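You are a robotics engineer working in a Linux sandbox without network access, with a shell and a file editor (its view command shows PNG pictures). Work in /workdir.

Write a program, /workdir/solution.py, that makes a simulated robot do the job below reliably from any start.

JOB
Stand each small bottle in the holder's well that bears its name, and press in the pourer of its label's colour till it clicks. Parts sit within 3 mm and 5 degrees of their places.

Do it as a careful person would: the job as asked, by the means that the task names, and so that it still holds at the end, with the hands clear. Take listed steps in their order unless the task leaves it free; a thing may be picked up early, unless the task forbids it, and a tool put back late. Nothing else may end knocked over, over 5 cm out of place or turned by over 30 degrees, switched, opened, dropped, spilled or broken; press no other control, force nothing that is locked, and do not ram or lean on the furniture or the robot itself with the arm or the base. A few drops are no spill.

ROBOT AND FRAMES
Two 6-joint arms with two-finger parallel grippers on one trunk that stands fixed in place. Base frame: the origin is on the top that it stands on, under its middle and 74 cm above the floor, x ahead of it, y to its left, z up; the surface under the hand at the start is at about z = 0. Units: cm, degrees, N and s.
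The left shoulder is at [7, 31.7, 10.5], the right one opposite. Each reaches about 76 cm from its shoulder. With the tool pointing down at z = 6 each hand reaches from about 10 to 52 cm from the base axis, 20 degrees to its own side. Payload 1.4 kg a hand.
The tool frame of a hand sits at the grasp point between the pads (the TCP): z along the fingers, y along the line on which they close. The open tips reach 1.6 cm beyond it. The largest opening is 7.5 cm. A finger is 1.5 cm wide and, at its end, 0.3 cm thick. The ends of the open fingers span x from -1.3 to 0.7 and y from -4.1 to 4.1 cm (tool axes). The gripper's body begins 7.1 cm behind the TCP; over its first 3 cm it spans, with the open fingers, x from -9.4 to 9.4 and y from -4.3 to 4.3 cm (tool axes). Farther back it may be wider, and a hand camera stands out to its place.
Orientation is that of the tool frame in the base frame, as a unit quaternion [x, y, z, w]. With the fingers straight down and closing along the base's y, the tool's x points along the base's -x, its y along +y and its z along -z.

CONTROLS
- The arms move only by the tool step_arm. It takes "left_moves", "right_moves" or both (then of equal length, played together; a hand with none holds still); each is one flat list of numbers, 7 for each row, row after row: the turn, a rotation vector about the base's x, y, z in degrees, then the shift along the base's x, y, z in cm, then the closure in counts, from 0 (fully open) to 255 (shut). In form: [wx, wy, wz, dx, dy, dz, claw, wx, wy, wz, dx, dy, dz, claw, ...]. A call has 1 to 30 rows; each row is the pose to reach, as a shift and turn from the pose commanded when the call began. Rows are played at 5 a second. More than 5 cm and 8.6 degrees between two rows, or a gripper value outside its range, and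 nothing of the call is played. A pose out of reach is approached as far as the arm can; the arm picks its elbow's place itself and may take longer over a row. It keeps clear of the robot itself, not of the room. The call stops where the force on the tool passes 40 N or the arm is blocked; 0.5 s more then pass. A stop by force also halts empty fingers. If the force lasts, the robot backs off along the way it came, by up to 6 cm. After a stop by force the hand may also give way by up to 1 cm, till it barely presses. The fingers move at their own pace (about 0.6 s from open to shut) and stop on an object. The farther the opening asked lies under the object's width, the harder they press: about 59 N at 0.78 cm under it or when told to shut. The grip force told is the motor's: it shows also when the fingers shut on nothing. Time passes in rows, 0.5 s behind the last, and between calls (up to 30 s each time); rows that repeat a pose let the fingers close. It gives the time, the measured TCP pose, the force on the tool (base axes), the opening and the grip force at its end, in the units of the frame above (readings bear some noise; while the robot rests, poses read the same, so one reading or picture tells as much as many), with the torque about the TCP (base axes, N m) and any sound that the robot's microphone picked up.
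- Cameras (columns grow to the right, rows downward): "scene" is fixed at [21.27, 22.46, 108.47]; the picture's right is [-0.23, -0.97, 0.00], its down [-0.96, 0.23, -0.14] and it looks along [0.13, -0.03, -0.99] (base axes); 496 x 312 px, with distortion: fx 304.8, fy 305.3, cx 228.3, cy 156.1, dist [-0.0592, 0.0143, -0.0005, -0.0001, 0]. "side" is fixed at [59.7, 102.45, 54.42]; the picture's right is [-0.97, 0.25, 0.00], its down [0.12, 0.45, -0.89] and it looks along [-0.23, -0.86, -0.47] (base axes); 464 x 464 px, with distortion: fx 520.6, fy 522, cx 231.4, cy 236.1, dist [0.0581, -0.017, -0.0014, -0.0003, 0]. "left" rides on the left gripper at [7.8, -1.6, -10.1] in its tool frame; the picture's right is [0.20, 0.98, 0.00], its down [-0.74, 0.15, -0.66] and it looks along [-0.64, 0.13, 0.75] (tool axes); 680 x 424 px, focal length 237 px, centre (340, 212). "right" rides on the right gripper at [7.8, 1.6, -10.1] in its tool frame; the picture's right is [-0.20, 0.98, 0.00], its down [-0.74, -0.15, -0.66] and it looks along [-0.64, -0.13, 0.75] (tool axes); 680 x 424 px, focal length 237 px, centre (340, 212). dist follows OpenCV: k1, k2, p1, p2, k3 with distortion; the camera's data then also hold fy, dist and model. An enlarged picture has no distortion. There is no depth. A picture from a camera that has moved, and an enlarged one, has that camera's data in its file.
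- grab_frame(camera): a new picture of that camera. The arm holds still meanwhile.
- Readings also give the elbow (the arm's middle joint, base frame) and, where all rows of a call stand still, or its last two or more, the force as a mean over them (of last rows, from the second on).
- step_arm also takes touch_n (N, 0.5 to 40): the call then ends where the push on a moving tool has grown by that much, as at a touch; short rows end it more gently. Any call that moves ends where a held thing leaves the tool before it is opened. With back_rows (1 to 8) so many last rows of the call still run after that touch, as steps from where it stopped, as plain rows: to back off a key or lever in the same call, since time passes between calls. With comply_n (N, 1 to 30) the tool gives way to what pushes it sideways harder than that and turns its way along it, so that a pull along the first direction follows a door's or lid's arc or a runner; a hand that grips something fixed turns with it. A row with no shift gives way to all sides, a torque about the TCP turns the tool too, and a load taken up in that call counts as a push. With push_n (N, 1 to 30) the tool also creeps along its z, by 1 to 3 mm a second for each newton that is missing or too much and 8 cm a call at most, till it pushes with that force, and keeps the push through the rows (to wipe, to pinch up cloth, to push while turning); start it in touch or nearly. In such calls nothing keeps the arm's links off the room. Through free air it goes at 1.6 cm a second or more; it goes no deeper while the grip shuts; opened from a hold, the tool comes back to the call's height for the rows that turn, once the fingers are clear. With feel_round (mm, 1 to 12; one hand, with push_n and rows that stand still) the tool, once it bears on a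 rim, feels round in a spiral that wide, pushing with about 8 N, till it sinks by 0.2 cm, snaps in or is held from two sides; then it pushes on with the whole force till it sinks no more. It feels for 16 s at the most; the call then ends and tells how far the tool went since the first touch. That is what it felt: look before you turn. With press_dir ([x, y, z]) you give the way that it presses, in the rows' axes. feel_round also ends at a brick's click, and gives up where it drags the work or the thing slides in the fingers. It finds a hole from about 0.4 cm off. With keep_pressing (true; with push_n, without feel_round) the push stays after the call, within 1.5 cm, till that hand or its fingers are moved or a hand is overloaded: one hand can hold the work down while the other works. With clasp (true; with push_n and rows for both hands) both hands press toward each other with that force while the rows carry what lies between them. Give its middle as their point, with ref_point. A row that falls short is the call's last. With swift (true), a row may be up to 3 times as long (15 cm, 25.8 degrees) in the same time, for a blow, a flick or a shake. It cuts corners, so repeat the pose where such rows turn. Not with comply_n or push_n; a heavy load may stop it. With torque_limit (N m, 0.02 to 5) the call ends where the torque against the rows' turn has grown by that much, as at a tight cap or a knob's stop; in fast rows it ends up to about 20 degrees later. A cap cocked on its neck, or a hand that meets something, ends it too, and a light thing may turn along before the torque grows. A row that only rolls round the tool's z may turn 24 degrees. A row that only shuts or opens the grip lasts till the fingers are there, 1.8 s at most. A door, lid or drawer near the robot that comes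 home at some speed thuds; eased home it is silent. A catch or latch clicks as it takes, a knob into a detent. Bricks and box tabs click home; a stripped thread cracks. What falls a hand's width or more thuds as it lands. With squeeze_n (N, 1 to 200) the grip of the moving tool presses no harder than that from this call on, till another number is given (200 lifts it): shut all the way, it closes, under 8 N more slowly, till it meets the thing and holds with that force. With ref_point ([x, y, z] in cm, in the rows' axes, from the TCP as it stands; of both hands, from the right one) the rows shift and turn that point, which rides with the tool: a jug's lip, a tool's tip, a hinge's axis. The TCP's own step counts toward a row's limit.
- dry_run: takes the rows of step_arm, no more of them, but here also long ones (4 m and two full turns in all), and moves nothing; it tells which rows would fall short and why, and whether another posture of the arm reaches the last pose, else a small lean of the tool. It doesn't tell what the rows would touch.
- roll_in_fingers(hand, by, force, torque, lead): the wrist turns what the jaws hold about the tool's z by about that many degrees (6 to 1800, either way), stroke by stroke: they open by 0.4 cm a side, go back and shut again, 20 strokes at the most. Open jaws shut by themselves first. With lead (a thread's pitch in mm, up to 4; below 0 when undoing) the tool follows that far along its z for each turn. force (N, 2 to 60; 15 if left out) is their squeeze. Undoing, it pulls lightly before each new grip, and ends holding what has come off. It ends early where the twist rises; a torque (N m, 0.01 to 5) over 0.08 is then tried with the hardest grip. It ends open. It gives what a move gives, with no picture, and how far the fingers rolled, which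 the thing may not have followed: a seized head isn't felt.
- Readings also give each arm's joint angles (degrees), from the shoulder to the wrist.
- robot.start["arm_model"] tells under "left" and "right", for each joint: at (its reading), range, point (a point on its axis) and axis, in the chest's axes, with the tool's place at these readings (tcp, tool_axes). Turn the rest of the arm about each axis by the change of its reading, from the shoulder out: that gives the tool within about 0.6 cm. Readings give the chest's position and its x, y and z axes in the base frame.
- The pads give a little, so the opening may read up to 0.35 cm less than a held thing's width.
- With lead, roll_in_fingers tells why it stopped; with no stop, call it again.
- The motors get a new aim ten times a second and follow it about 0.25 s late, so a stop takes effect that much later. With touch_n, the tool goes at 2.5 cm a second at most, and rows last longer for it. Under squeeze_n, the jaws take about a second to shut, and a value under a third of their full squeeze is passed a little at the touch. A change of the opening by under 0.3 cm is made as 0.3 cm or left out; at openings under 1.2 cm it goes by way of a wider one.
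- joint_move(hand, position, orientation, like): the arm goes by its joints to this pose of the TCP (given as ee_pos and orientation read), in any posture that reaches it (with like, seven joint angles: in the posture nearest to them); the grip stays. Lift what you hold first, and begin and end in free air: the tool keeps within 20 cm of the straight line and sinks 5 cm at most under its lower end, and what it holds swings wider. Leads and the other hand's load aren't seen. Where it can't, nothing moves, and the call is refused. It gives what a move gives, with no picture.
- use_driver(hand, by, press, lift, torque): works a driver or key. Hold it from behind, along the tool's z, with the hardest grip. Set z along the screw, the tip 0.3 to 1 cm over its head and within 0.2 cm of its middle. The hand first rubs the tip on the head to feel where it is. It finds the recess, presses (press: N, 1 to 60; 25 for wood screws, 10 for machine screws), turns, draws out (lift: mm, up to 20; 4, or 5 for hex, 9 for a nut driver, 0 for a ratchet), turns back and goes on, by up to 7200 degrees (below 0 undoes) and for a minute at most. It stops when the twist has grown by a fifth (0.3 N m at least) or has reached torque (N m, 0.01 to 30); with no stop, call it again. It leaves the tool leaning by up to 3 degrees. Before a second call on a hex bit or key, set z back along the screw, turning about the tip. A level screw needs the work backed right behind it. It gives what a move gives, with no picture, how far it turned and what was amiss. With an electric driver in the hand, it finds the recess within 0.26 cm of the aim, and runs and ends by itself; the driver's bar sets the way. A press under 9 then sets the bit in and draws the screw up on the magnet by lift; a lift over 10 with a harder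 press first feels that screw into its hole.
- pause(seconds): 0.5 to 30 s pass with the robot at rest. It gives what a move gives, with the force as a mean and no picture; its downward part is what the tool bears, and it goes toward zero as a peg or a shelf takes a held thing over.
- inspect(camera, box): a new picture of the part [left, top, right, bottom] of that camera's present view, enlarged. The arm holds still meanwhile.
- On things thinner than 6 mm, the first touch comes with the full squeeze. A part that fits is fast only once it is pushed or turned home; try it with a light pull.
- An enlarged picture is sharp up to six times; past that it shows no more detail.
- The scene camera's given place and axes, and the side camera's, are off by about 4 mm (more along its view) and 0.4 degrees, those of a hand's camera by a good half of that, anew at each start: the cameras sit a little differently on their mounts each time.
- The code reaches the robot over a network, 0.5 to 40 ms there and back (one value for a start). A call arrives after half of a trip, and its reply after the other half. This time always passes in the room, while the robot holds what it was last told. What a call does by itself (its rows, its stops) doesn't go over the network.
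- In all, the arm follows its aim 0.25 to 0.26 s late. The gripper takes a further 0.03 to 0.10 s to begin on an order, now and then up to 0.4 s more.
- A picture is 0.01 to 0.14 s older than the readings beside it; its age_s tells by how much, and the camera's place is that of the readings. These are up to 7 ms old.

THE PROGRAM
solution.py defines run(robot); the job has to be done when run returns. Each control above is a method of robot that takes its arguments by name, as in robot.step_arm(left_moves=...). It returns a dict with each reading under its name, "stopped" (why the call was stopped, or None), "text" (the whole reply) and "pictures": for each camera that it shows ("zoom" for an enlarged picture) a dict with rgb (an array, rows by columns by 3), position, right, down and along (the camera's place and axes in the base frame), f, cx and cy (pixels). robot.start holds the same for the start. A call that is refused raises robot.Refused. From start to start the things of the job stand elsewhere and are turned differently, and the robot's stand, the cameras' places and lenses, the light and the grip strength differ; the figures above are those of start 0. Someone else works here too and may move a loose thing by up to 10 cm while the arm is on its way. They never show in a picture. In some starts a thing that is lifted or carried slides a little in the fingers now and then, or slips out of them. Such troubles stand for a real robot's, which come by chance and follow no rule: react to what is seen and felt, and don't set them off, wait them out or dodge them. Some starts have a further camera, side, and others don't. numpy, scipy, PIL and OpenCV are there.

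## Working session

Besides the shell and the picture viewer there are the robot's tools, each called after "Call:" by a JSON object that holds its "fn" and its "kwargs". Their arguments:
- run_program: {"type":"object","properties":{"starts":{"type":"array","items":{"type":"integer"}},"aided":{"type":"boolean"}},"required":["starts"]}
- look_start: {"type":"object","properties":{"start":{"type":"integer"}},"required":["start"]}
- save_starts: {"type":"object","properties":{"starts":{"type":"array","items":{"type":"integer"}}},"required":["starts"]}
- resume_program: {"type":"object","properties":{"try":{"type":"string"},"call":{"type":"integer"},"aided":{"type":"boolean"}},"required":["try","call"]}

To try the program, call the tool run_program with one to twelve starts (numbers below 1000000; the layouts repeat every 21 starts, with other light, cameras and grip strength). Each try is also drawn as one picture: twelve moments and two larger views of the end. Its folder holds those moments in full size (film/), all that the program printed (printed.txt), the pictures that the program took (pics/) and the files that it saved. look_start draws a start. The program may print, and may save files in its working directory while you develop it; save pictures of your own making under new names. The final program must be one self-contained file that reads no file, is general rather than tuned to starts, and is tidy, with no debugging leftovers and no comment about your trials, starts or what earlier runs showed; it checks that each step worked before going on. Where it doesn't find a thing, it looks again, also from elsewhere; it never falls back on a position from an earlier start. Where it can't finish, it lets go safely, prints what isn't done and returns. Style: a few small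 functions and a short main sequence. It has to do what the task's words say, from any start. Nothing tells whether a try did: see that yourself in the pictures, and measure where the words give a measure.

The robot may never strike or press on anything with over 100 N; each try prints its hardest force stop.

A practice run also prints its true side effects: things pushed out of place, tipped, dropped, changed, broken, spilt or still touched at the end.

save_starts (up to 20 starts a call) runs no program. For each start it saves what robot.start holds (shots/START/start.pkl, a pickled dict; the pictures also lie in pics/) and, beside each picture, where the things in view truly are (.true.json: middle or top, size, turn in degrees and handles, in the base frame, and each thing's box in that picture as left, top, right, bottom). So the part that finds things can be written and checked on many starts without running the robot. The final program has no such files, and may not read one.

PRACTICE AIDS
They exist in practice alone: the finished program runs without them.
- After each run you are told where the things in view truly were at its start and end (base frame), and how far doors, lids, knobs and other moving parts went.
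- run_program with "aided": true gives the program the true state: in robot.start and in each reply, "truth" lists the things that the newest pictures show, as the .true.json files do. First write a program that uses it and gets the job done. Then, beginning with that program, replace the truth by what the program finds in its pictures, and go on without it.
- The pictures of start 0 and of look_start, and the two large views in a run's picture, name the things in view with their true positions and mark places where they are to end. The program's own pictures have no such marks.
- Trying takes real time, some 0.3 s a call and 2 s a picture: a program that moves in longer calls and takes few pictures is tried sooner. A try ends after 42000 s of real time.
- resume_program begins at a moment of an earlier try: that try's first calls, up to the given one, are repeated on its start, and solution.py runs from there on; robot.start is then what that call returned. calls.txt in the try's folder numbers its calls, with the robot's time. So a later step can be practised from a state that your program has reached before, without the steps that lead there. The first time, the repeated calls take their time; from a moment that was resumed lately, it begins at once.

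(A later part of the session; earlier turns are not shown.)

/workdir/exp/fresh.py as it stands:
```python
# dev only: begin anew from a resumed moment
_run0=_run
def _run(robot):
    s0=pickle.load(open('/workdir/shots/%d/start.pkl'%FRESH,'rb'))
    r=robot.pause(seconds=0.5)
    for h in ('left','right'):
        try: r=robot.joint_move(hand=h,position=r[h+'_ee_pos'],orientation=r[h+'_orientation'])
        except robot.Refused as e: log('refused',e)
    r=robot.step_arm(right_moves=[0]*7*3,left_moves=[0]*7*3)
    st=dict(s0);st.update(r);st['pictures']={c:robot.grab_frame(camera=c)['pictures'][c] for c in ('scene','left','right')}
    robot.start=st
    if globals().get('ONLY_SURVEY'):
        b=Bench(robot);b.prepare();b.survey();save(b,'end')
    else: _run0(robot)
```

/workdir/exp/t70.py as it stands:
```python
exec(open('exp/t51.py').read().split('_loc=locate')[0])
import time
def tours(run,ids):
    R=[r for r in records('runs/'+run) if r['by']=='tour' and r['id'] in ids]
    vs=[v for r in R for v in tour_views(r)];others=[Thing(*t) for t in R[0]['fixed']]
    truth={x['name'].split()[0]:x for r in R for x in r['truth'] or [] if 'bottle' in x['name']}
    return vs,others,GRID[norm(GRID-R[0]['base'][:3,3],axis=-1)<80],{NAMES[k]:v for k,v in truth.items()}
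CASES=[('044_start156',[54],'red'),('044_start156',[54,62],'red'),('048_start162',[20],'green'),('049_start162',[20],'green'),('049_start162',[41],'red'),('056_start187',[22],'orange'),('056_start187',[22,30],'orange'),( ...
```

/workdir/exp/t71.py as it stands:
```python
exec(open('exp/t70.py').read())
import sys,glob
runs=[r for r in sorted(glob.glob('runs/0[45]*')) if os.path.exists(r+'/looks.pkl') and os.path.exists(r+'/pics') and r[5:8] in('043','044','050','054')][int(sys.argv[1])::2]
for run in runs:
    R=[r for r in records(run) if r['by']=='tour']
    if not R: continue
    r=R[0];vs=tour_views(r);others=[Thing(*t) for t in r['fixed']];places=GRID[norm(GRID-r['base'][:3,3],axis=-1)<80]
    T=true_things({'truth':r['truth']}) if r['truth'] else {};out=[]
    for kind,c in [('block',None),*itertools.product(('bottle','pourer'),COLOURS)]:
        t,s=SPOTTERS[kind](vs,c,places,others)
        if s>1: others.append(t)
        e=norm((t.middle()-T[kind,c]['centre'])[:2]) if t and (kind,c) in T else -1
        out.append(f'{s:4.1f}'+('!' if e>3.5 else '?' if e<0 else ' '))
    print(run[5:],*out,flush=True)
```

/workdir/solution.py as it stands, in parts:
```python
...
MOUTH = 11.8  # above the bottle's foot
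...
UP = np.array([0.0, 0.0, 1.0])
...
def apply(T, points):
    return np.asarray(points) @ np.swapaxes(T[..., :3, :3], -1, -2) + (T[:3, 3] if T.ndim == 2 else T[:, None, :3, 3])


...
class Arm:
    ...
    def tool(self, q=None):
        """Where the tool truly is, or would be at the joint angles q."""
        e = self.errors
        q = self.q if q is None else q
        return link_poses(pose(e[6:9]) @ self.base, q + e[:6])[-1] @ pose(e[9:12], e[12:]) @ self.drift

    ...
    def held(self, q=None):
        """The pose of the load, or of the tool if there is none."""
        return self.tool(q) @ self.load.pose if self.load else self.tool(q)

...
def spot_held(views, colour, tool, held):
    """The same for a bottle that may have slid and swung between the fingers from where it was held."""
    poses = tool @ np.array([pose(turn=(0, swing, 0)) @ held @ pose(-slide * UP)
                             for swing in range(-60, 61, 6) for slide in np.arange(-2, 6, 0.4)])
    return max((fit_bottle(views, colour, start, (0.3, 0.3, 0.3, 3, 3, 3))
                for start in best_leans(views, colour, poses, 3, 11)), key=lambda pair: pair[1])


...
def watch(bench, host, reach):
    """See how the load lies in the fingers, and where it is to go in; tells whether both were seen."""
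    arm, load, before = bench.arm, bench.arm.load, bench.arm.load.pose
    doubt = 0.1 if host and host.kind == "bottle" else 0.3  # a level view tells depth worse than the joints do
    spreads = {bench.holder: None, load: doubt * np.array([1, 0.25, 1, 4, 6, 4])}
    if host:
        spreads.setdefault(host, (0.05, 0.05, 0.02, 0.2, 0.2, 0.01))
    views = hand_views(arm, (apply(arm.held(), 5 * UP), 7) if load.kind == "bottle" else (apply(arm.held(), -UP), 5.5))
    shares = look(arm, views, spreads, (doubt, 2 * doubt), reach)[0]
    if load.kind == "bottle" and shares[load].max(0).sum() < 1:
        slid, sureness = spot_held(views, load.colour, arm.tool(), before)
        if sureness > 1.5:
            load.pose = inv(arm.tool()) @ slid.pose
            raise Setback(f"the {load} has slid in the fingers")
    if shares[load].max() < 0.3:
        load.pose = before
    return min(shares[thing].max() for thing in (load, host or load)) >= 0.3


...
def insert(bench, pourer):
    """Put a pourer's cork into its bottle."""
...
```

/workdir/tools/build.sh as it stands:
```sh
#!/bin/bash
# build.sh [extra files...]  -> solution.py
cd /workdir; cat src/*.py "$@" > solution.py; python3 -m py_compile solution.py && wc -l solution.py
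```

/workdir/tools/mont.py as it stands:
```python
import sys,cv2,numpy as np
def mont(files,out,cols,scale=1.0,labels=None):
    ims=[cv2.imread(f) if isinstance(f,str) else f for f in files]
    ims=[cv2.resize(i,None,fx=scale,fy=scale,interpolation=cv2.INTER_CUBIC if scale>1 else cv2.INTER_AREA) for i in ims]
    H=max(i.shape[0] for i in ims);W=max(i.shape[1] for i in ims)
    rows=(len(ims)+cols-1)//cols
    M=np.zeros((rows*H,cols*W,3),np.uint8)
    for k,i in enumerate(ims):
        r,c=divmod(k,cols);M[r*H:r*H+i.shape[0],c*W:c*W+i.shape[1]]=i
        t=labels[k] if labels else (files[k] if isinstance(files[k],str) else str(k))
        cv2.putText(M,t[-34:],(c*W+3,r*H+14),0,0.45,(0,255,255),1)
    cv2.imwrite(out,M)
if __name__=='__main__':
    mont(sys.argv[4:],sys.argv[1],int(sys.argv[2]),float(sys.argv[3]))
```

```bash
cd /workdir; cat exp/freshN.py; cat tools/fresh.py; cat exp/state.py | head -c 300; (python3 - 0 < exp/t71.py > v/t71_0.log 2>&1 &); python3 - 1 < exp/t71.py > v/t71_1.log 2>&1; sleep 20; cat v/t71_0.log v/t71_1.log
```

```text
# dev only: begin anew from a resumed moment
_run0=_run
def _run(robot):
    s0={'arm_model': {'left': {'at': [-15.52, 3.67, 0.0, 100.78, 76.19, 89.54, -14.72], 'range': [[-148.0, 173.0], [-88.0, 118.0], [0.0, 0.0], [2.0, 175.0], [-88.0, 88.0], [2.0, 178.0], [-118.0, 118.0]], 'point': [[6.0, 30.0, -4.09], [7.93, 30.53, 0.0], [7.93, 30.53, 0.0], [9.56, 30.98, 26.35], [33.86, 37.73, 26.05], [37.58, 38.77, 18.6], [33.75, 37.67, 15.12]], 'axis': [[0.0, 0.0, -1.0], [-0.2675, 0.9635, 0.0], [0.0, 0.0, 0.0], [-0.2675, 0.9635, 0.0], [-0.2675, 0.9635, 0.0], [0.9635, 0.2675, -0.0112], [0.0086, 0.0108, 0.9999]], 'slides': [False, False, False, False, False, False, False], 'tcp': [29.23, 37.47, 2.06], 'tool_axes': [[-0.9999, -0.014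, 0.0088], [-0.014, 0.9998, -0.0106], [-0.0086, -0.0108, -0.9999]]}, 'right': {'at': [0.56, 25.88, 0.0, 73.58, 81.65, 89.36, 0.71], 'range': [[-148.0, 173.0], [-88.0, 118.0], [0.0, 0.0], [2.0, 175.0], [-88.0, 88.0], [2.0, 178.0], [-118.0, 118.0]], 'point': [[6.0, -30.0, -4.09], [8.0, -29.98, 0.0], [8.0, -29.98, 0.0], [19.52, -29.87, 23.76], [44.67, -29.62, 25.65], [48.48, -29.59, 18.18], [44.46, -29.59, 14.72]], 'axis': [[0.0, 0.0, 1.0], [-0.0097, 1.0, 0.0], [0.0, 0.0, 0.0], [-0.0097, 1.0, 0.0], [-0.0097, 1.0, 0.0], [-0.9998, -0.0097, 0.0193], [-0.0194, 0.0109, -0.9998]], 'slides': [False, False, False, False, False, False, False], 'tcp': [39.81, -29.43, 1.71], 'tool_axes': [[-0.9998, 0.0026, 0.0194], [0.0029, 0.9999, 0.0109], [-0.0194, 0.0109, -0.9998]]}}, 'chest position': [-0.01, -0.0, 10.51]}
    r=robot.pause(seconds=0.5)
    for h in ('left','right'):
        try: r=robot.joint_move(hand=h,position=r[h+'_ee_pos'],orientation=r[h+'_orientation'])
        except robot.Refused as e: log('refused',e)
    r=robot.step_arm(right_moves=[0]*7*3,left_moves=[0]*7*3)
    st=dict(s0);st.update(r);st['pictures']={c:robot.grab_frame(camera=c)['pictures'][c] for c in ('scene','left','right')}
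    robot.start=st
    if globals().get('ONLY_SURVEY'):
        b=Bench(robot);b.prepare();b.survey();save(b,'end')
    else: _run0(robot)
import sys,pickle
s=pickle.load(open('/workdir/shots/%s/start.pkl'%sys.argv[1],'rb'))
t=open('exp/fresh.py').read().replace("pickle.load(open('/workdir/shots/%d/start.pkl'%FRESH,'rb'))",repr({k:s[k] for k in('arm_model','chest position')}))
open('exp/freshN.py','w').write(t)
FRESH=187
043_start126  6.6   4.6   2.3   2.6   3.4   8.7   2.5   5.2   2.7 
043_start136  3.2   3.2   2.1   1.8   4.1   4.0   1.3   3.2   4.0 
043_start138  6.7   2.2   2.5   5.0   2.1   5.5   0.9   2.6   4.7 
043_start140  6.5   2.4   1.6   1.6   2.6   4.6   2.5   4.3   5.8 
043_start142  6.4   3.8   2.0   4.7   2.8   5.5   3.2   3.3   3.4 
043_start144  5.8   4.6   2.2   2.2   2.8   4.8   4.8   4.5   3.1 
044_start126  6.8   4.5   2.3   2.4   3.7   8.7   2.3   4.8   2.7 
044_start148  9.5   3.2   1.5   6.2   2.5   4.4   1.7   3.0   3.6 
044_start150  7.8   3.0   1.8   2.5   6.0   2.5   2.5   4.7   5.0 
044_start153  5.5   4.6   1.9   3.3   3.6   3.6   1.7   2.4   2.4 
044_start156  6.6   1.4   1.9   1.6   4.6   3.5   3.1   6.3   3.0 
044_start158  5.9   2.7   2.3   4.0   2.0   4.3   3.7   2.9   4.2 
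050_start174  5.9   4.4   1.7   3.3   3.4   3.5   1.1   4.2   2.8 
050_start177  5.9   1.9   2.0   1.4   5.4   3.3   2.3   7.7   2.8 
050_start179  7.1   3.6   2.7   3.7   2.5   5.4   4.5   4.4   3.1 
050_start181  7.9   3.4   3.0   2.7   1.2   6.9   2.7   6.7   3.2 
050_start183  7.9   2.5   1.5   2.9   2.1   4.5   2.6   3.8   4.8 
050_start185  7.5   2.2   1.5   4.3   4.0   3.1   1.1   3.2   3.5 
054_start187  8.3   2.8   1.9   2.7   3.4   1.6   2.1   2.9   4.4 
043_start135  6.1   1.9   2.1   1.4   5.6   2.7   3.3   8.4   3.3 
043_start137  7.7   2.8   2.9   4.0   2.8   4.9   4.4   4.1   3.6 
043_start139  5.8   3.7   3.4   3.2   1.3   5.9   3.1   5.6   2.3 
043_start141  7.8   2.7   1.9   3.2   2.3   4.1   2.8   3.4   4.2 
043_start143  7.6   2.5   1.4   4.5   4.1   3.6   2.0   3.3   3.0 
043_start147  6.0   4.5   2.1   2.5   3.6   6.6   2.6   4.9   2.8 
044_start145  9.2   3.4   2.1   3.8   3.0   3.7   3.0   3.2   4.1 
044_start149  5.5   3.6   1.4   3.4   1.6   3.2   2.4   3.8   1.7 
044_start152  6.4   3.1   1.9   2.5   4.0   3.7   4.6   5.1   5.3 
044_start155  6.4   3.0   2.2   4.0   4.7   5.7   2.4   3.8   3.0 
044_start157  4.6   3.5   2.2   1.9   5.3   4.5   1.4   3.5   4.6 
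044_start159  6.9   1.9   2.3   5.7   2.6   5.3   1.4   4.4   4.7 
050_start176  7.2   2.7   1.7   3.7   3.8   3.7   2.2   3.1   2.5 
050_start178  6.4   2.8   2.0   2.5   4.5   4.0   2.5   4.7   4.3 
050_start180  7.4   2.3   2.4   4.4   1.4   3.9   1.7   3.1   5.0 
050_start182  7.7   2.9   1.6   1.2   3.4   5.5   3.4   3.6   5.4 
050_start184  6.8   2.8   1.3   4.4   2.6   6.5   4.5   2.4   3.8 
050_start186  7.5   3.8   2.8   2.8   3.0   4.6   3.1   4.6   3.2 
```

```bash
cd /workdir; ps aux | grep python | head; echo "FRESH=187" > exp/state.py; tools/build.sh exp/dev.py exp/trace.py exp/state.py exp/freshN.py; cat tools/memmon.sh; (tools/memmon.sh > v/mem.log 2>&1 &)
```

```text
agent    15518  0.0  0.0   4320  2648 ?        S    10:09   0:00 grep python
1692 solution.py
#!/bin/bash
# logs the memory of my own processes every few seconds
while true; do echo "$(date +%T) $(free -m | awk '/Mem/{print $3}') | $(ps -eo rss,comm --sort=-rss | awk 'NR>1 && NR<9{printf "%d:%s ",$1/1024,$2}')"; sleep 4; done
```

Call:
{"fn": "resume_program", "kwargs": {"try": "052_start187", "call": 235}}

```text
start 187: the program ran to its end; ended at 1476 s after 757 calls; force stops 0; side effects: none; picture: runs/059_start187/film.png
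truly, at the start (base frame, cm): spiced rum bottle middle [28.0, 12.0, 5.9], turned 135.0 degrees; peach syrup bottle middle [35.3, 3.8, 5.9], turned 42.0 degrees; basil syrup bottle middle [40.1, -4.6, 5.9], turned -82.0 degrees; cacao syrup bottle middle [70.0, -15.4, 5.9], turned 144.0 degrees; blue pourer middle [52.2, -54.4, 1.5], turned 24.0 degrees; orange pourer middle [39.4, -49.8, 1.5], turned -112.0 degrees; green pourer middle [21.7, 3.7, 1.5], turned 112.0 degrees; red pourer middle [16.8, -17.5, 1.5], turned -68.0 degrees; pourer block middle [31.1, -25.5, 1.4], turned -45.0 degrees; leaflet middle [53.4, 11.6, 13.3], turned -37.0 degrees
truly, at the end (base frame, cm): spiced rum bottle middle [31.0, -7.7, 6.9], turned 116.0 degrees; peach syrup bottle middle [36.9, -13.7, 6.9], turned -106.0 degrees; basil syrup bottle middle [42.9, -19.5, 6.9], turned -143.0 degrees; cacao syrup bottle middle [48.9, -25.7, 6.9], turned 134.0 degrees; blue pourer middle [31.0, -7.7, 14.8], turned 20.0 degrees; orange pourer middle [36.9, -13.7, 14.8], turned 7.0 degrees; green pourer middle [43.0, -19.5, 14.8], turned 22.0 degrees; red pourer middle [49.0, -25.7, 14.8], turned 3.0 degrees; pourer block middle [31.1, -25.5, 1.4], turned -45.0 degrees
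Setback: the arm was stopped: stopped in row 14 (right hand): the held thing left the tool; the commanded pose is now the measured one.
Setback: the arm was stopped: stopped in row 15 (right hand): the held thing left the tool; the commanded pose is now the measured one.
Setback: the red bottle has slid in the fingers.
```

```bash
cd /workdir; grep -n '^>>\|^!!\|^==\|left the tool' runs/059_start187/log.txt | grep -v 'reach_for\|line_up\|lower\|feed\|let_go' | cut -c1-330 | head -120
```

```text
13:>> calibrate ('blue', 'orange', 'green', 'red') holder
65:== survey 127s | None block [ 30.9 -25.5  -0. ] 0 | blue bottle [30.5 -7.8  7. ] 0 | orange bottle [17.4 15.2  2.1] 91 | green bottle [39.6 -4.6  6. ] 0 | red bottle [ 69.6 -14.9   6. ] 0 | blue pourer [ 51.9 -53.2   1.4] 90 | orange pourer [ 38.2 -44.8   1.5] 90 | green pourer [20.3  2.8  1.5] 90 | red pourer [ 16.4 -13.9   
66:>> set_aside blue pourer
68:>> take blue pourer
82:>> bring
99:>> set_aside orange bottle
101:>> take orange bottle
117:>> bring
135:>> stand orange bottle
137:>> take orange bottle
151:>> bring
183:>> stand green bottle
185:>> take green bottle
199:>> bring
231:>> stand red bottle
233:>> take red bottle
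247:246 t=709.5 n16 held [ 71.09 -14.94   4.6 ] aim-q [0. 0. 0. 0. 0. 0.] F [ 0.4 -0.5 -0.2] op 2.3 {'stopped': 'stopped in row 14 (right hand): the held thing left the tool; the commanded pose is now the measured one', 'stopped in row 14 (right hand)': 'the held thing left the tool; the commanded pose is now the measured one'}
248:!! take the arm was stopped: stopped in row 14 (right hand): the held thing left the tool; the commanded pose is now the measured one
249:!! stand the arm was stopped: stopped in row 14 (right hand): the held thing left the tool; the commanded pose is now the measured one
250:>> back_out
289:== survey 88s | None block [ 30.9 -25.5  -0. ] 0 | blue bottle [30.5 -7.8  7. ] 0 | orange bottle [ 36.6 -13.7   7. ] 0 | green bottle [ 42.5 -19.6   7. ] 0 | red bottle [ 69.3 -15.    6. ] 0 | blue pourer [ 34.6 -38.7   1.6] 90 | orange pourer [ 37.6 -44.3   1.6] 90 | green pourer [20.3  2.8  1.5] 90 | red pourer [ 16.4 -13
290:>> stand red bottle
292:>> take red bottle
308:314 t=835.6 n15 held [ 70.1  -15.08   5.27] aim-q [0. 0. 0. 0. 0. 0.] F [ 1.5  0.6 -0.3] op 2.45 {'stopped': 'stopped in row 15 (right hand): the held thing left the tool; the commanded pose is now the measured one', 'stopped in row 15 (right hand)': 'the held thing left the tool; the commanded pose is now the measured one'}
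309:!! take the arm was stopped: stopped in row 15 (right hand): the held thing left the tool; the commanded pose is now the measured one
310:!! stand the arm was stopped: stopped in row 15 (right hand): the held thing left the tool; the commanded pose is now the measured one
311:>> back_out
334:== survey 39s | None block [ 30.9 -25.6  -0. ] 0 | blue bottle [30.5 -7.8  7. ] 0 | orange bottle [ 36.6 -13.7   7. ] 0 | green bottle [ 42.5 -19.6   7. ] 0 | red bottle [ 69.5 -14.5   6. ] 0 | blue pourer [ 34.7 -38.7   1.6] 90 | orange pourer [ 38.2 -44.7   1.5] 90 | green pourer [20.3  2.7  1.5] 90 | red pourer [ 16.7 -14
335:>> stand red bottle
337:>> take red bottle
352:>> bring
360:!! stand the red bottle has slid in the fingers
361:>> back_out
364:>> set_aside red bottle
366:>> bring
414:== survey 89s | None block [ 31.  -25.5  -0. ] 0 | blue bottle [30.5 -7.8  7. ] 0 | orange bottle [ 36.6 -13.7   7. ] 0 | green bottle [ 42.5 -19.6   7. ] 0 | red bottle [ 58.7 -39.1   6. ] 0 | blue pourer [ 34.7 -38.7   1.5] 90 | orange pourer [ 38.2 -44.7   1.5] 90 | green pourer [20.3  2.8  1.5] 90 | red pourer [ 16.4 -13
415:>> stand red bottle
417:>> take red bottle
433:>> bring
470:>> insert blue pourer
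472:>> take blue pourer
485:>> bring
525:>> press blue pourer
548:>> insert orange pourer
550:>> take orange pourer
566:>> bring
603:>> press orange pourer
626:>> insert green pourer
628:>> take green pourer
642:>> bring
673:>> press green pourer
697:>> insert red pourer
699:>> take red pourer
712:>> bring
747:>> press red pourer
775:== end 1185s 757 calls
```

View /workdir/runs/059_start187/film.png

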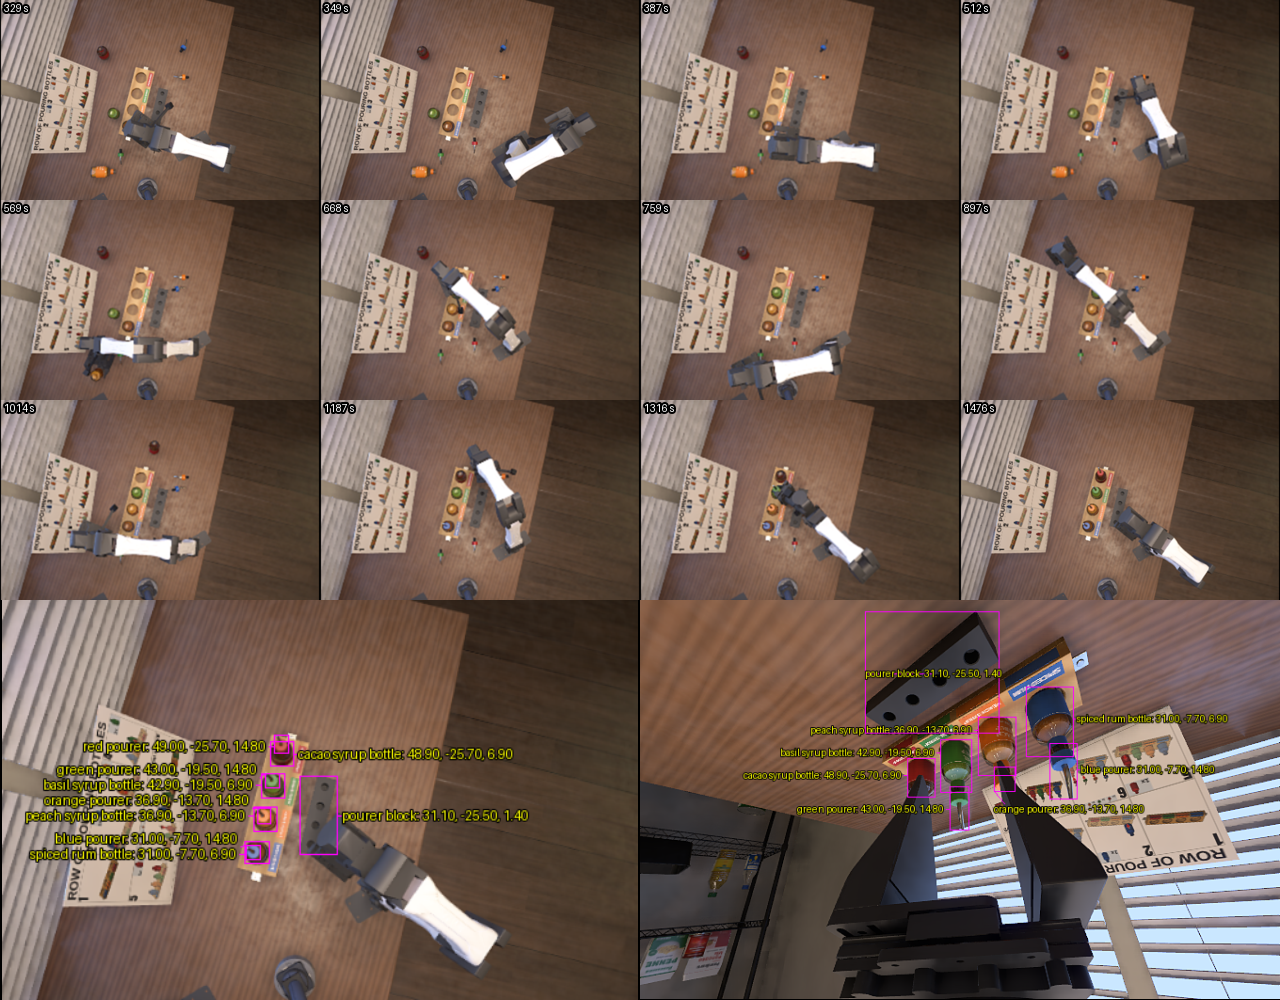

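```bash
cd /workdir; sed -n 335,392p runs/059_start187/log.txt | cut -c1-260; sort -k2 -n -t' ' v/mem.log | tail -2
```

```text
>> stand red bottle
saved 342 stand
>> take red bottle
>> reach_for red bottle
343 t=883.8 n5 held [ 29.55 -15.11  24.08] aim-q [ 0.65  1.03 -1.14 -0.57  0.1  -0.02] F [-0.59 -0.84 -1.34] op 7.49 
344 t=888.6 n20 held [ 63.25 -16.03  11.67] aim-q [-0.08  1.3   0.2  -0.46  0.28 -0.62] F [-0.7 -0.9  0.3] op 7.49 
 look d083 hand [ 0.    0.04 -0.06  0.05  0.36 -0.  ] | h 0.0  | br [0.96 0.69] [ 0.03 -0.32  0.   -0.06 -0.53  0.  ]
347 t=890.2 n5 held [ 63.25 -15.98  11.58] aim-q [-0.08  1.27  0.21 -0.47  0.28 -0.42] F [-1.25 -0.26  0.73] op 7.49 
348 t=892.6 n9 held [ 67.5  -14.76   8.56] aim-q [ 0.5   1.53 -1.24  1.   -0.69 -0.62] F [-4.9 -2.3 -0.8] op 7.49 
349 t=894.5 n7 held [ 67.56 -14.92   8.32] aim-q [ 0.48  1.45 -1.05  0.91 -0.91 -0.42] F [-3.  -1.3 -0.1] op 7.49 
 look d084 hand [ 0.   -0.11 -0.01 -0.02 -0.22 -0.01] | h 0.0  | br [0.87 0.32] [-0.04  0.17 -0.    0.01  0.35 -0.  ]
352 t=897.1 n10 held [ 69.33 -14.65   6.65] aim-q [ 0.43  1.69 -1.47  1.05 -0.89 -0.42] F [-4.7 -2.8 -0.8] op 7.49 
<< reach_for 10.4s (5.4, 0.6)
353 t=898.9 n5 held [ 69.39 -14.68   6.67] aim-q [ 0.37  1.53 -1.18  0.96 -0.49 -0.42] F [-4.69 -1.77  0.34] op 5.33 
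354 t=902.2 n14 held [ 70.06 -14.52   5.01] aim-q [ 0.4   0.43 -1.45 -1.44 -0.5  -0.32] F [-4.6 -2.7 -4. ] op 5.33 
 look d085 hand [-0. -0. -0. -0. -0. -0.] | h 0.0  | br [0.75 0.04] [-0.05 -0.03  0.01 -0.04 -0.26  0.05]
<< take 16.1s 
>> bring
357 t=906.7 n17 held [ 49.08 -25.6    5.09] aim-q [-0.21 -2.15 -0.13 -0.52  1.79  0.68] F [ 2.1  1.1 -2.7] op 5.33 
<< bring 4.3s 
>> feed ('blue', 'orange', 'green', 'red') holder
>> line_up ('blue', 'orange', 'green', 'red') holder
 look d086 hand [-0.08  0.1  -0.02  0.15  0.21  0.04] | h 2.8  | br [0.97 0.  ] [-0.04 -0.02  0.03  0.57 -0.31  0.29]
!! line_up the red bottle has slid in the fingers
!! feed the red bottle has slid in the fingers
!! stand the red bottle has slid in the fingers
>> back_out
saved 359 back_out
360 t=909.0 n7 held [ 48.81 -25.39   7.36] aim-q [-0.19 -2.02 -2.34 -0.41  1.55  0.37] F [ 0.2  0.5 -4.2] op 5.33 
>> set_aside red bottle
saved 360 set_aside
>> bring
361 t=913.6 n15 held [ 59.19 -39.73   2.82] aim-q [-0.21  0.17 -1.87 -3.86 -0.87 -0.65] F [-3.3  2.9 -3. ] op 5.33 
<< bring 4.8s 
 look d087 hand [ 0. -0.  0.  0.  0. -0.] | h 0.0  | br [0.93 0.58] [ 0.03 -0.01 -0.03 -0.07  0.22 -0.36]
364 t=915.7 n7 held [ 59.41 -39.75   1.38] aim-q [-0.23  0.2   0.53 -4.04  0.69 -0.7 ] F [-0.3  0.1 -1.1] op 5.33 
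>> lower
365 t=917.8 n8 held [ 58.71 -39.48   0.17] aim-q [-0.2   0.24 -0.13 -1.2   0.4  -0.3 ] F [-0.1  0.5 -2.4] op 5.33 
<< lower 2.0s 0.8346398244962774
>> let_go
366 t=918.9 n3 held [ 58.53 -39.38   0.02] aim-q [ 0.08  0.19 -0.11 -0.15 -0.01 -0.1 ] F [-0.96  0.41 -0.23] op 5.33 
367 t=920.6 n5 held [ 58.63 -39.44   6.67] aim-q [ 0.1   0.17 -0.08 -0.19 -0.01 -0.1 ] F [-1.08  0.23 -0.01] op 7.49 
368 t=923.0 n9 held [ 52.15 -38.33  10.96] aim-q [-0.22 -1.41  0.96  0.93  0.48  0.32] F [ 2.3 -0.1  0.8] op 7.49 
 look d088 hand [ 0.11 -0.06  0.05  0.17  0.09  0.04] | h 0.0  | br [0.94 0.79] [-0.42  0.23 -0.   -0.29 -0.21 -0.  ]
<< let_go 4.5s 
<< set_aside 15.0s 
<< back_out 17.0s 
371 t=927.8 n20 held [ 16.17 -10.93  24.4 ] aim-q [ 0.69 -0.22 -1.08  0.75  0.57 -0.88] F [ 0.4 -0.4 -1. ] op 7.49 
 look d089 hand [ 0.03 -0.13 -0.08 -0.34 -0.04 -0.1 ] | h 7.4 
375 t=931.4 n14 held [ 19.79 -12.58  23.81] aim-q [ 0.47  0.47 -1.05 -0.6  -0.46  0.73] F [-0.1 -0.8 -1.1] op 7.49 
 look d090 hand [-0.12 -0.01 -0.16 -0.34  0.23 -0.23] | h 8.7 
377 t=935.0 n14 held [ 26.44 -21.8   23.77] aim-q [-0.63 -0.74  0.7  -0.63  0.88 -0.66] F [0.1 0.8 0.8] op 7.49 
 look d091 hand [ 0.02  0.13 -0.03 -0.19 -0.16  0.23] | h 7.8 
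379 t=937.1 n7 held [ 27.76 -33.36  23.86] aim-q [ 0.04  0.48 -1.03  0.75 -0.76  0.54] F [-1.9  1.2 -1.1] op 7.49 
 look d092 hand [ 0.07  0.11  0.13  0.22 -0.29  0.12] | h 6.0 
381 t=940.9 n15 held [ 32.63 -51.06  24.2 ] aim-q [-0.15  0.91 -0.94  0.82 -0.72  0.52] F [-0.9  1.6 -2.8] op 7.49 
 look d093 hand [ 0.15  0.11  0.11  0.29 -0.47 -0.16] | h 2.7 
385 t=943.0 n7 held [ 25.25 -40.46  24.03] aim-q [ 0.96 -0.51  0.9  -0.85 -1.09 -1.1 ] F [ 0.4 -1.6  1.1] op 7.49 
10:15:54 693 | 333:python3.13 15:process_api 14:python3.13 13:python3.13 4:memmon.sh 4:sh 3:ps 
10:15:58 693 | 333:python3.13 15:process_api 14:python3.13 13:python3.13 4:memmon.sh 4:sh 3:ps 
```

```bash
cd /workdir; python3 tools/mont.py v/m.jpg 2 1 runs/059_start187/d084_look_0.jpg runs/059_start187/d085_look_0.jpg runs/059_start187/d086_look_0.jpg runs/059_start187/d087_look_0.jpg
```

```text
(no output)
```

View /workdir/v/m.jpg

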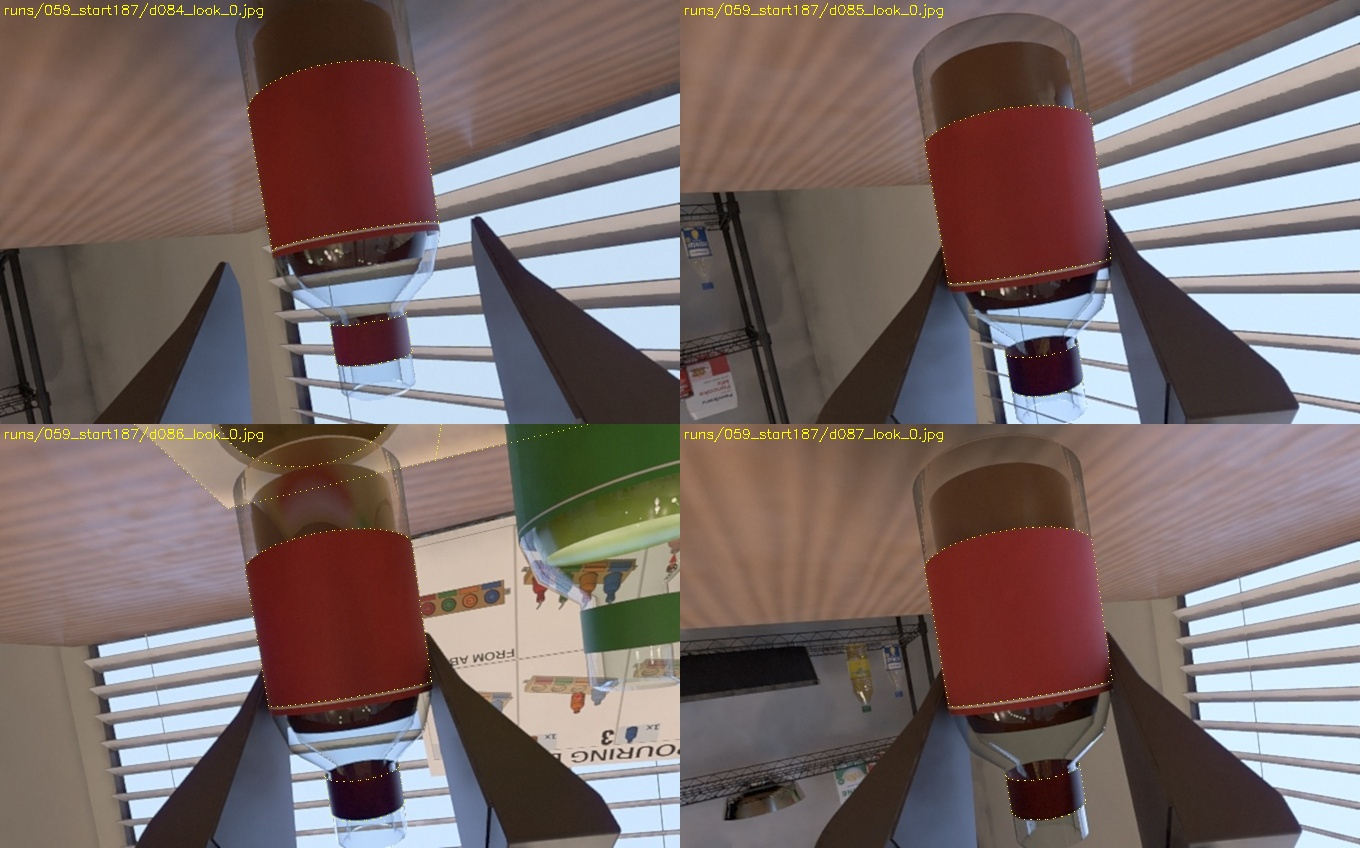

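```bash
cd /workdir; sed -n 231,256p runs/059_start187/log.txt | cut -c1-230; sed -n 290,316p runs/059_start187/log.txt | cut -c1-230; grep -n "left the tool" runs/0[345]*/log.txt | grep ' t=' | cut -c1-170 | tail -40
```

```text
>> stand red bottle
saved 232 stand
>> take red bottle
>> reach_for red bottle
233 t=688.3 n5 held [ 41.07 -19.56  15.38] aim-q [ 0.34 -1.32 -0.82  0.61 -0.64 -0.63] F [ 0.33 -0.39 -1.36] op 7.49 
234 t=691.6 n13 held [ 62.95 -16.15  11.07] aim-q [-0.44  1.27  0.48 -0.36  0.46  0.42] F [-0.4  0.2  0.7] op 7.49 
 look d055 hand [ 0.    0.05 -0.03  0.09  0.31 -0.02] | h 0.0  | br [0.92 0.71] [ 0.04 -0.38  0.   -0.13 -0.48  0.  ]
237 t=693.3 n5 held [ 62.88 -16.13  11.06] aim-q [-0.42  1.27  0.42 -0.31  0.46  0.42] F [-0.8   0.21  0.81] op 7.49 
238 t=695.5 n8 held [ 67.49 -16.04   7.97] aim-q [-0.56  1.53 -1.39 -0.11  0.97  0.72] F [-3.9 -0.5 -0.7] op 7.49 
239 t=697.4 n7 held [ 67.74 -15.96   8.29] aim-q [-0.53  1.33 -0.69 -0.78  0.75  0.52] F [-5.1 -1.3  0.9] op 7.49 
 look d056 hand [-0.05 -0.01 -0.04 -0.06 -0.09 -0.05] | h 0.0  | br [0.9  0.29] [0.05 0.02 0.   0.1  0.15 0.  ]
242 t=700.0 n10 held [ 69.96 -15.28   7.12] aim-q [-0.49  1.43 -0.66 -0.01  0.79  0.22] F [-3.1 -0.6 -0.7] op 7.49 
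243 t=702.2 n8 held [ 69.61 -15.26   6.29] aim-q [-0.47  1.31  0.45  0.02  0.59 -0.55] F [0.6 0.4 0.5] op 7.49 
244 t=704.1 n7 held [ 69.61 -15.29   6.31] aim-q [-0.44  1.39 -1.66  0.99  0.5   0.6 ] F [-4.5  0.  -0.9] op 7.49 
<< reach_for 10.6s (5.4, 0.6)
245 t=705.9 n5 held [ 69.64 -15.28   6.51] aim-q [-0.44  1.34 -1.13  0.51  0.4   0.3 ] F [-5.18 -0.52 -0.08] op 5.33 
246 t=709.5 n16 held [ 71.09 -14.94   4.6 ] aim-q [0. 0. 0. 0. 0. 0.] F [ 0.4 -0.5 -0.2] op 2.3 {'stopped': 'stopped in row 14 (right hand): the held thing left the tool; the commanded pose is now the measured one', 'stopped in ro
!! take the arm was stopped: stopped in row 14 (right hand): the held thing left the tool; the commanded pose is now the measured one
!! stand the arm was stopped: stopped in row 14 (right hand): the held thing left the tool; the commanded pose is now the measured one
>> back_out
saved 246 back_out
247 t=710.6 n3 held [ 70.63 -15.08  11.11] aim-q [-0.04 -0.04 -0.23 -0.14  0.03  0.04] F [-1.97 -0.59 -0.07] op 2.3 
248 t=712.4 n5 held [ 70.63 -15.08  11.11] aim-q [-0.04 -0.04 -0.23 -0.14  0.03  0.04] F [1.12 0.31 0.53] op 5.8 
249 t=714.1 n6 held [ 68.25 -16.18  12.29] aim-q [-0.34 -1.78  0.61 -0.9   0.6   0.37] F [3.8 1.4 1. ] op 5.8 
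250 t=715.6 n5 held [ 65.99 -17.15  14.08] aim-q [-0.33 -1.56  0.58 -0.54  0.62  0.47] F [ 2.8  1.2 -0.7] op 5.8 
<< back_out 3.3s 
>> stand red bottle
saved 298 stand
>> take red bottle
>> reach_for red bottle
299 t=808.3 n5 held [36.65  2.9  24.1 ] aim-q [ 0.09  0.82 -0.33  0.38  0.51  0.49] F [-1.32 -1.78 -1.49] op 7.49 
300 t=812.9 n20 held [ 63.35 -17.27  11.84] aim-q [-0.3   1.3   0.7   0.38  0.07 -0.44] F [ 0.1  0.5 -0.2] op 7.49 
 look d073 hand [-0.    0.05 -0.01  0.03  0.33 -0.06] | h 0.0  | br [0.94 0.68] [ 0.06 -0.43  0.   -0.02 -0.51  0.  ]
303 t=814.7 n5 held [ 63.34 -17.23  11.79] aim-q [-0.29  1.28  0.68  0.37  0.07 -0.34] F [0.08 0.01 1.09] op 7.49 
304 t=817.0 n9 held [ 67.28 -16.24   8.2 ] aim-q [-0.29  1.57 -1.32  0.35  0.58  0.41] F [-4.2 -0.9 -0.1] op 7.49 
 look d074 hand [-0.04 -0.01 -0.03 -0.01 -0.1  -0.01] | h 0.0  | br [0.9  0.27] [0.05 0.02 0.   0.01 0.17 0.  ]
307 t=819.3 n8 held [ 67.2  -16.19   7.56] aim-q [-0.3   1.4   0.37 -0.59  0.48 -0.61] F [-0.1  0.   0.7] op 7.49 
308 t=821.4 n8 held [ 67.73 -16.15   8.36] aim-q [-0.27  1.17 -0.46 -0.49  0.49  0.32] F [-2.2  0.  -0.7] op 7.49 
309 t=823.3 n7 held [ 67.72 -16.13   8.34] aim-q [-0.24  1.13 -0.38  0.94  0.47 -0.42] F [-1.2  0.7 -0.2] op 7.49 
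310 t=825.3 n7 held [ 67.6  -16.15   8.22] aim-q [-0.23  1.13 -0.41  1.06  0.38 -0.53] F [-3.4 -0.2 -1.7] op 7.49 
311 t=827.8 n10 held [ 69.02 -15.53   6.3 ] aim-q [-0.23  1.55 -1.01  0.58  0.71  0.43] F [-4.6 -0.2 -0.6] op 7.49 
312 t=829.9 n8 held [ 69.33 -15.42   6.61] aim-q [-0.2   1.42 -0.68 -1.01  0.62 -0.33] F [-2.9 -0.6 -0.1] op 7.49 
<< reach_for 15.2s (5.4, 0.6)
313 t=831.7 n5 held [ 69.38 -15.4    6.65] aim-q [-0.19  1.39 -0.63 -0.89  0.53 -0.33] F [-3.09 -0.04  1.18] op 5.29 
314 t=835.6 n15 held [ 70.1  -15.08   5.27] aim-q [0. 0. 0. 0. 0. 0.] F [ 1.5  0.6 -0.3] op 2.45 {'stopped': 'stopped in row 15 (right hand): the held thing left the tool; the commanded pose is now the measured one', 'stopped in r
!! take the arm was stopped: stopped in row 15 (right hand): the held thing left the tool; the commanded pose is now the measured one
!! stand the arm was stopped: stopped in row 15 (right hand): the held thing left the tool; the commanded pose is now the measured one
>> back_out
saved 314 back_out
315 t=836.8 n3 held [ 69.84 -15.1   11.92] aim-q [-0.06  0.17 -0.23  0.05  0.29 -0.02] F [1.09 0.05 0.71] op 2.45 
316 t=838.5 n5 held [ 69.84 -15.11  11.9 ] aim-q [-0.02  0.18 -0.3   0.12  0.18 -0.02] F [-0.83 -0.03 -0.01] op 5.94 
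317 t=840.2 n6 held [ 67.65 -16.09  13.23] aim-q [-0.23 -1.7   0.79 -0.99  0.44  0.5 ] F [4.5 0.8 0. ] op 5.94 
318 t=841.7 n5 held [ 65.47 -17.06  14.7 ] aim-q [-0.29 -1.79  0.7  -0.72  0.55  0.54] F [4.6 0.8 1. ] op 5.94 
runs/040_start103/log.txt:338:304 t=413.3 n16 held [ 60.91 -25.32   7.14] aim-q [0. 0. 0. 0. 0. 0.] F [3.1 0.4 0.5] op 0.0 {'stopped': 'stopped in row 10 (right hand): th
runs/041_start115/log.txt:93:82 t=149.3 n10 held [33.73 -2.74  5.36] aim-q [0. 0. 0. 0. 0. 0.] F [ 1.2  0.5 -1.2] op 0.0 {'stopped': 'stopped in row 10 (right hand): the 
runs/041_start116/log.txt:320:312 t=395.4 n13 held [ 59.92 -48.8    3.33] aim-q [0. 0. 0. 0. 0. 0.] F [ 0.   0.5 -1.5] op 4.18 {'stopped': 'stopped in row 11 (right hand)
runs/041_start123/log.txt:272:250 t=358.4 n11 held [ 19.21 -18.35   4.  ] aim-q [0. 0. 0. 0. 0. 0.] F [-0.3 -0.1  0.3] op 2.27 {'stopped': 'stopped in row 10 (left hand):
runs/042_start123/log.txt:55:50 t=79.1 n9 held [49.03  4.54  4.85] aim-q [0. 0. 0. 0. 0. 0.] F [ 0.2  0.  -0.5] op 0.0 {'stopped': 'stopped in row 9 (left hand): the held
runs/042_start123/log.txt:176:160 t=238.0 n11 held [74.78 29.52  7.46] aim-q [0. 0. 0. 0. 0. 0.] F [-1.3 -0.2 -0.8] op 0.0 {'stopped': 'stopped in row 11 (left hand): the
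runs/042_start128/log.txt:573:648 t=709.2 n9 held [21.9  13.62  5.58] aim-q [0. 0. 0. 0. 0. 0.] F [-0.7 -0.2 -2.6] op 0.0 {'stopped': 'stopped in row 9 (left hand): the h
runs/042_start129/log.txt:513:437 t=618.0 n24 held [ 30.29 -30.24   6.65] aim-q [0. 0. 0. 0. 0. 0.] F [0.4 0.7 0.6] op 0.0 {'stopped': 'stopped in row 22 (right hand): th
runs/042_start129/log.txt:791:677 t=975.6 n9 held [ 38.1  -39.32   5.03] aim-q [0. 0. 0. 0. 0. 0.] F [-0.4 -0.8 -1.7] op 0.0 {'stopped': 'stopped in row 9 (right hand): t
runs/044_start126/log.txt:562:467 t=737.8 n25 held [54.89 36.54 16.75] aim-q [0. 0. 0. 0. 0. 0.] F [-0.2 -0.3  0.9] op 0.0 {'stopped': 'stopped in row 6 (left hand): the 
runs/044_start148/log.txt:590:538 t=725.6 n26 held [30.37  4.58 20.59] aim-q [0. 0. 0. 0. 0. 0.] F [-0.3  2.4  1.7] op 0.0 {'stopped': 'stopped in row 8 (right hand): the
runs/044_start150/log.txt:170:176 t=240.3 n8 held [ 12.12 -26.64   5.49] aim-q [0. 0. 0. 0. 0. 0.] F [ 1.2 -0.4 -0.7] op 0.0 {'stopped': 'stopped in row 8 (right hand): t
runs/044_start156/log.txt:238:215 t=294.7 n14 held [ 43.03 -24.21   7.17] aim-q [0. 0. 0. 0. 0. 0.] F [2.7 0.5 0.3] op 0.0 {'stopped': 'stopped in row 7 (right hand): the
runs/044_start157/log.txt:93:81 t=144.5 n40 held [ 44.47 -46.75   5.69] aim-q [0. 0. 0. 0. 0. 0.] F [-0.2  0.5  1.7] op 0.0 {'stopped': 'stopped in row 8 (right hand): th
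runs/046_start169/log.txt:352:326 t=455.5 n10 held [ 43.73 -48.67   4.83] aim-q [0. 0. 0. 0. 0. 0.] F [0.  0.  0.4] op 2.42 {'stopped': 'stopped in row 10 (right hand): t
runs/049_start162/log.txt:153:150 t=498.8 n13 held [ 49.55 -26.15   6.15] aim-q [0. 0. 0. 0. 0. 0.] F [-0.2 -0.7  0.6] op 0.0 {'stopped': 'stopped in row 13 (right hand):
runs/050_start179/log.txt:437:419 t=547.8 n25 held [ 41.83 -38.59  15.6 ] aim-q [0. 0. 0. 0. 0. 0.] F [ 1.7 -1.5  1.1] op 0.0 {'stopped': 'stopped in row 6 (right hand): 
runs/050_start181/log.txt:672:632 t=885.3 n25 held [ 36.84 -46.94  17.28] aim-q [0. 0. 0. 0. 0. 0.] F [ 0.6 -1.5  1.7] op 0.0 {'stopped': 'stopped in row 11 (right hand):
runs/050_start182/log.txt:154:132 t=248.4 n19 held [46.06 -6.58 15.63] aim-q [0. 0. 0. 0. 0. 0.] F [ 0.4 -0.6 -0.6] op 0.0 {'stopped': 'stopped in row 5 (right hand): the
runs/050_start184/log.txt:96:93 t=155.7 n41 held [ 40.51 -20.21  13.43] aim-q [0. 0. 0. 0. 0. 0.] F [1.7 1.9 0.8] op 0.0 {'stopped': 'stopped in row 7 (right hand): the h
runs/059_start187/log.txt:247:246 t=709.5 n16 held [ 71.09 -14.94   4.6 ] aim-q [0. 0. 0. 0. 0. 0.] F [ 0.4 -0.5 -0.2] op 2.3 {'stopped': 'stopped in row 14 (right hand):
runs/059_start187/log.txt:308:314 t=835.6 n15 held [ 70.1  -15.08   5.27] aim-q [0. 0. 0. 0. 0. 0.] F [ 1.5  0.6 -0.3] op 2.45 {'stopped': 'stopped in row 15 (right hand)
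```

```bash
cd /workdir; python3 - <<'EOF'
import sys;sys.path.insert(0,'tools');from sub import *
sub('g','''        slid, sureness = spot_held(views, load.colour, arm.tool(), before)
        if sureness > 1.5:
''','''        (slid, sureness), ends = spot_held(views, load.colour, arm.tool(), before), np.outer((0, MOUTH), UP)
        if sureness > 1.5 and norm(apply(slid.pose, ends) - apply(arm.held(), ends), axis=1).max() > 1:
''')
EOF
tools/build.sh; awk 'length>120' solution.py; tools/build.sh exp/dev.py exp/trace.py; awk '{print $2, $4}' v/mem.log | sort -n | tail -2; df -h /workdir | tail -1
```

```text
1568 solution.py
1677 solution.py
693 333:python3.13
693 333:python3.13
/dev/vda        252G  9.8G   72G  12% /
```

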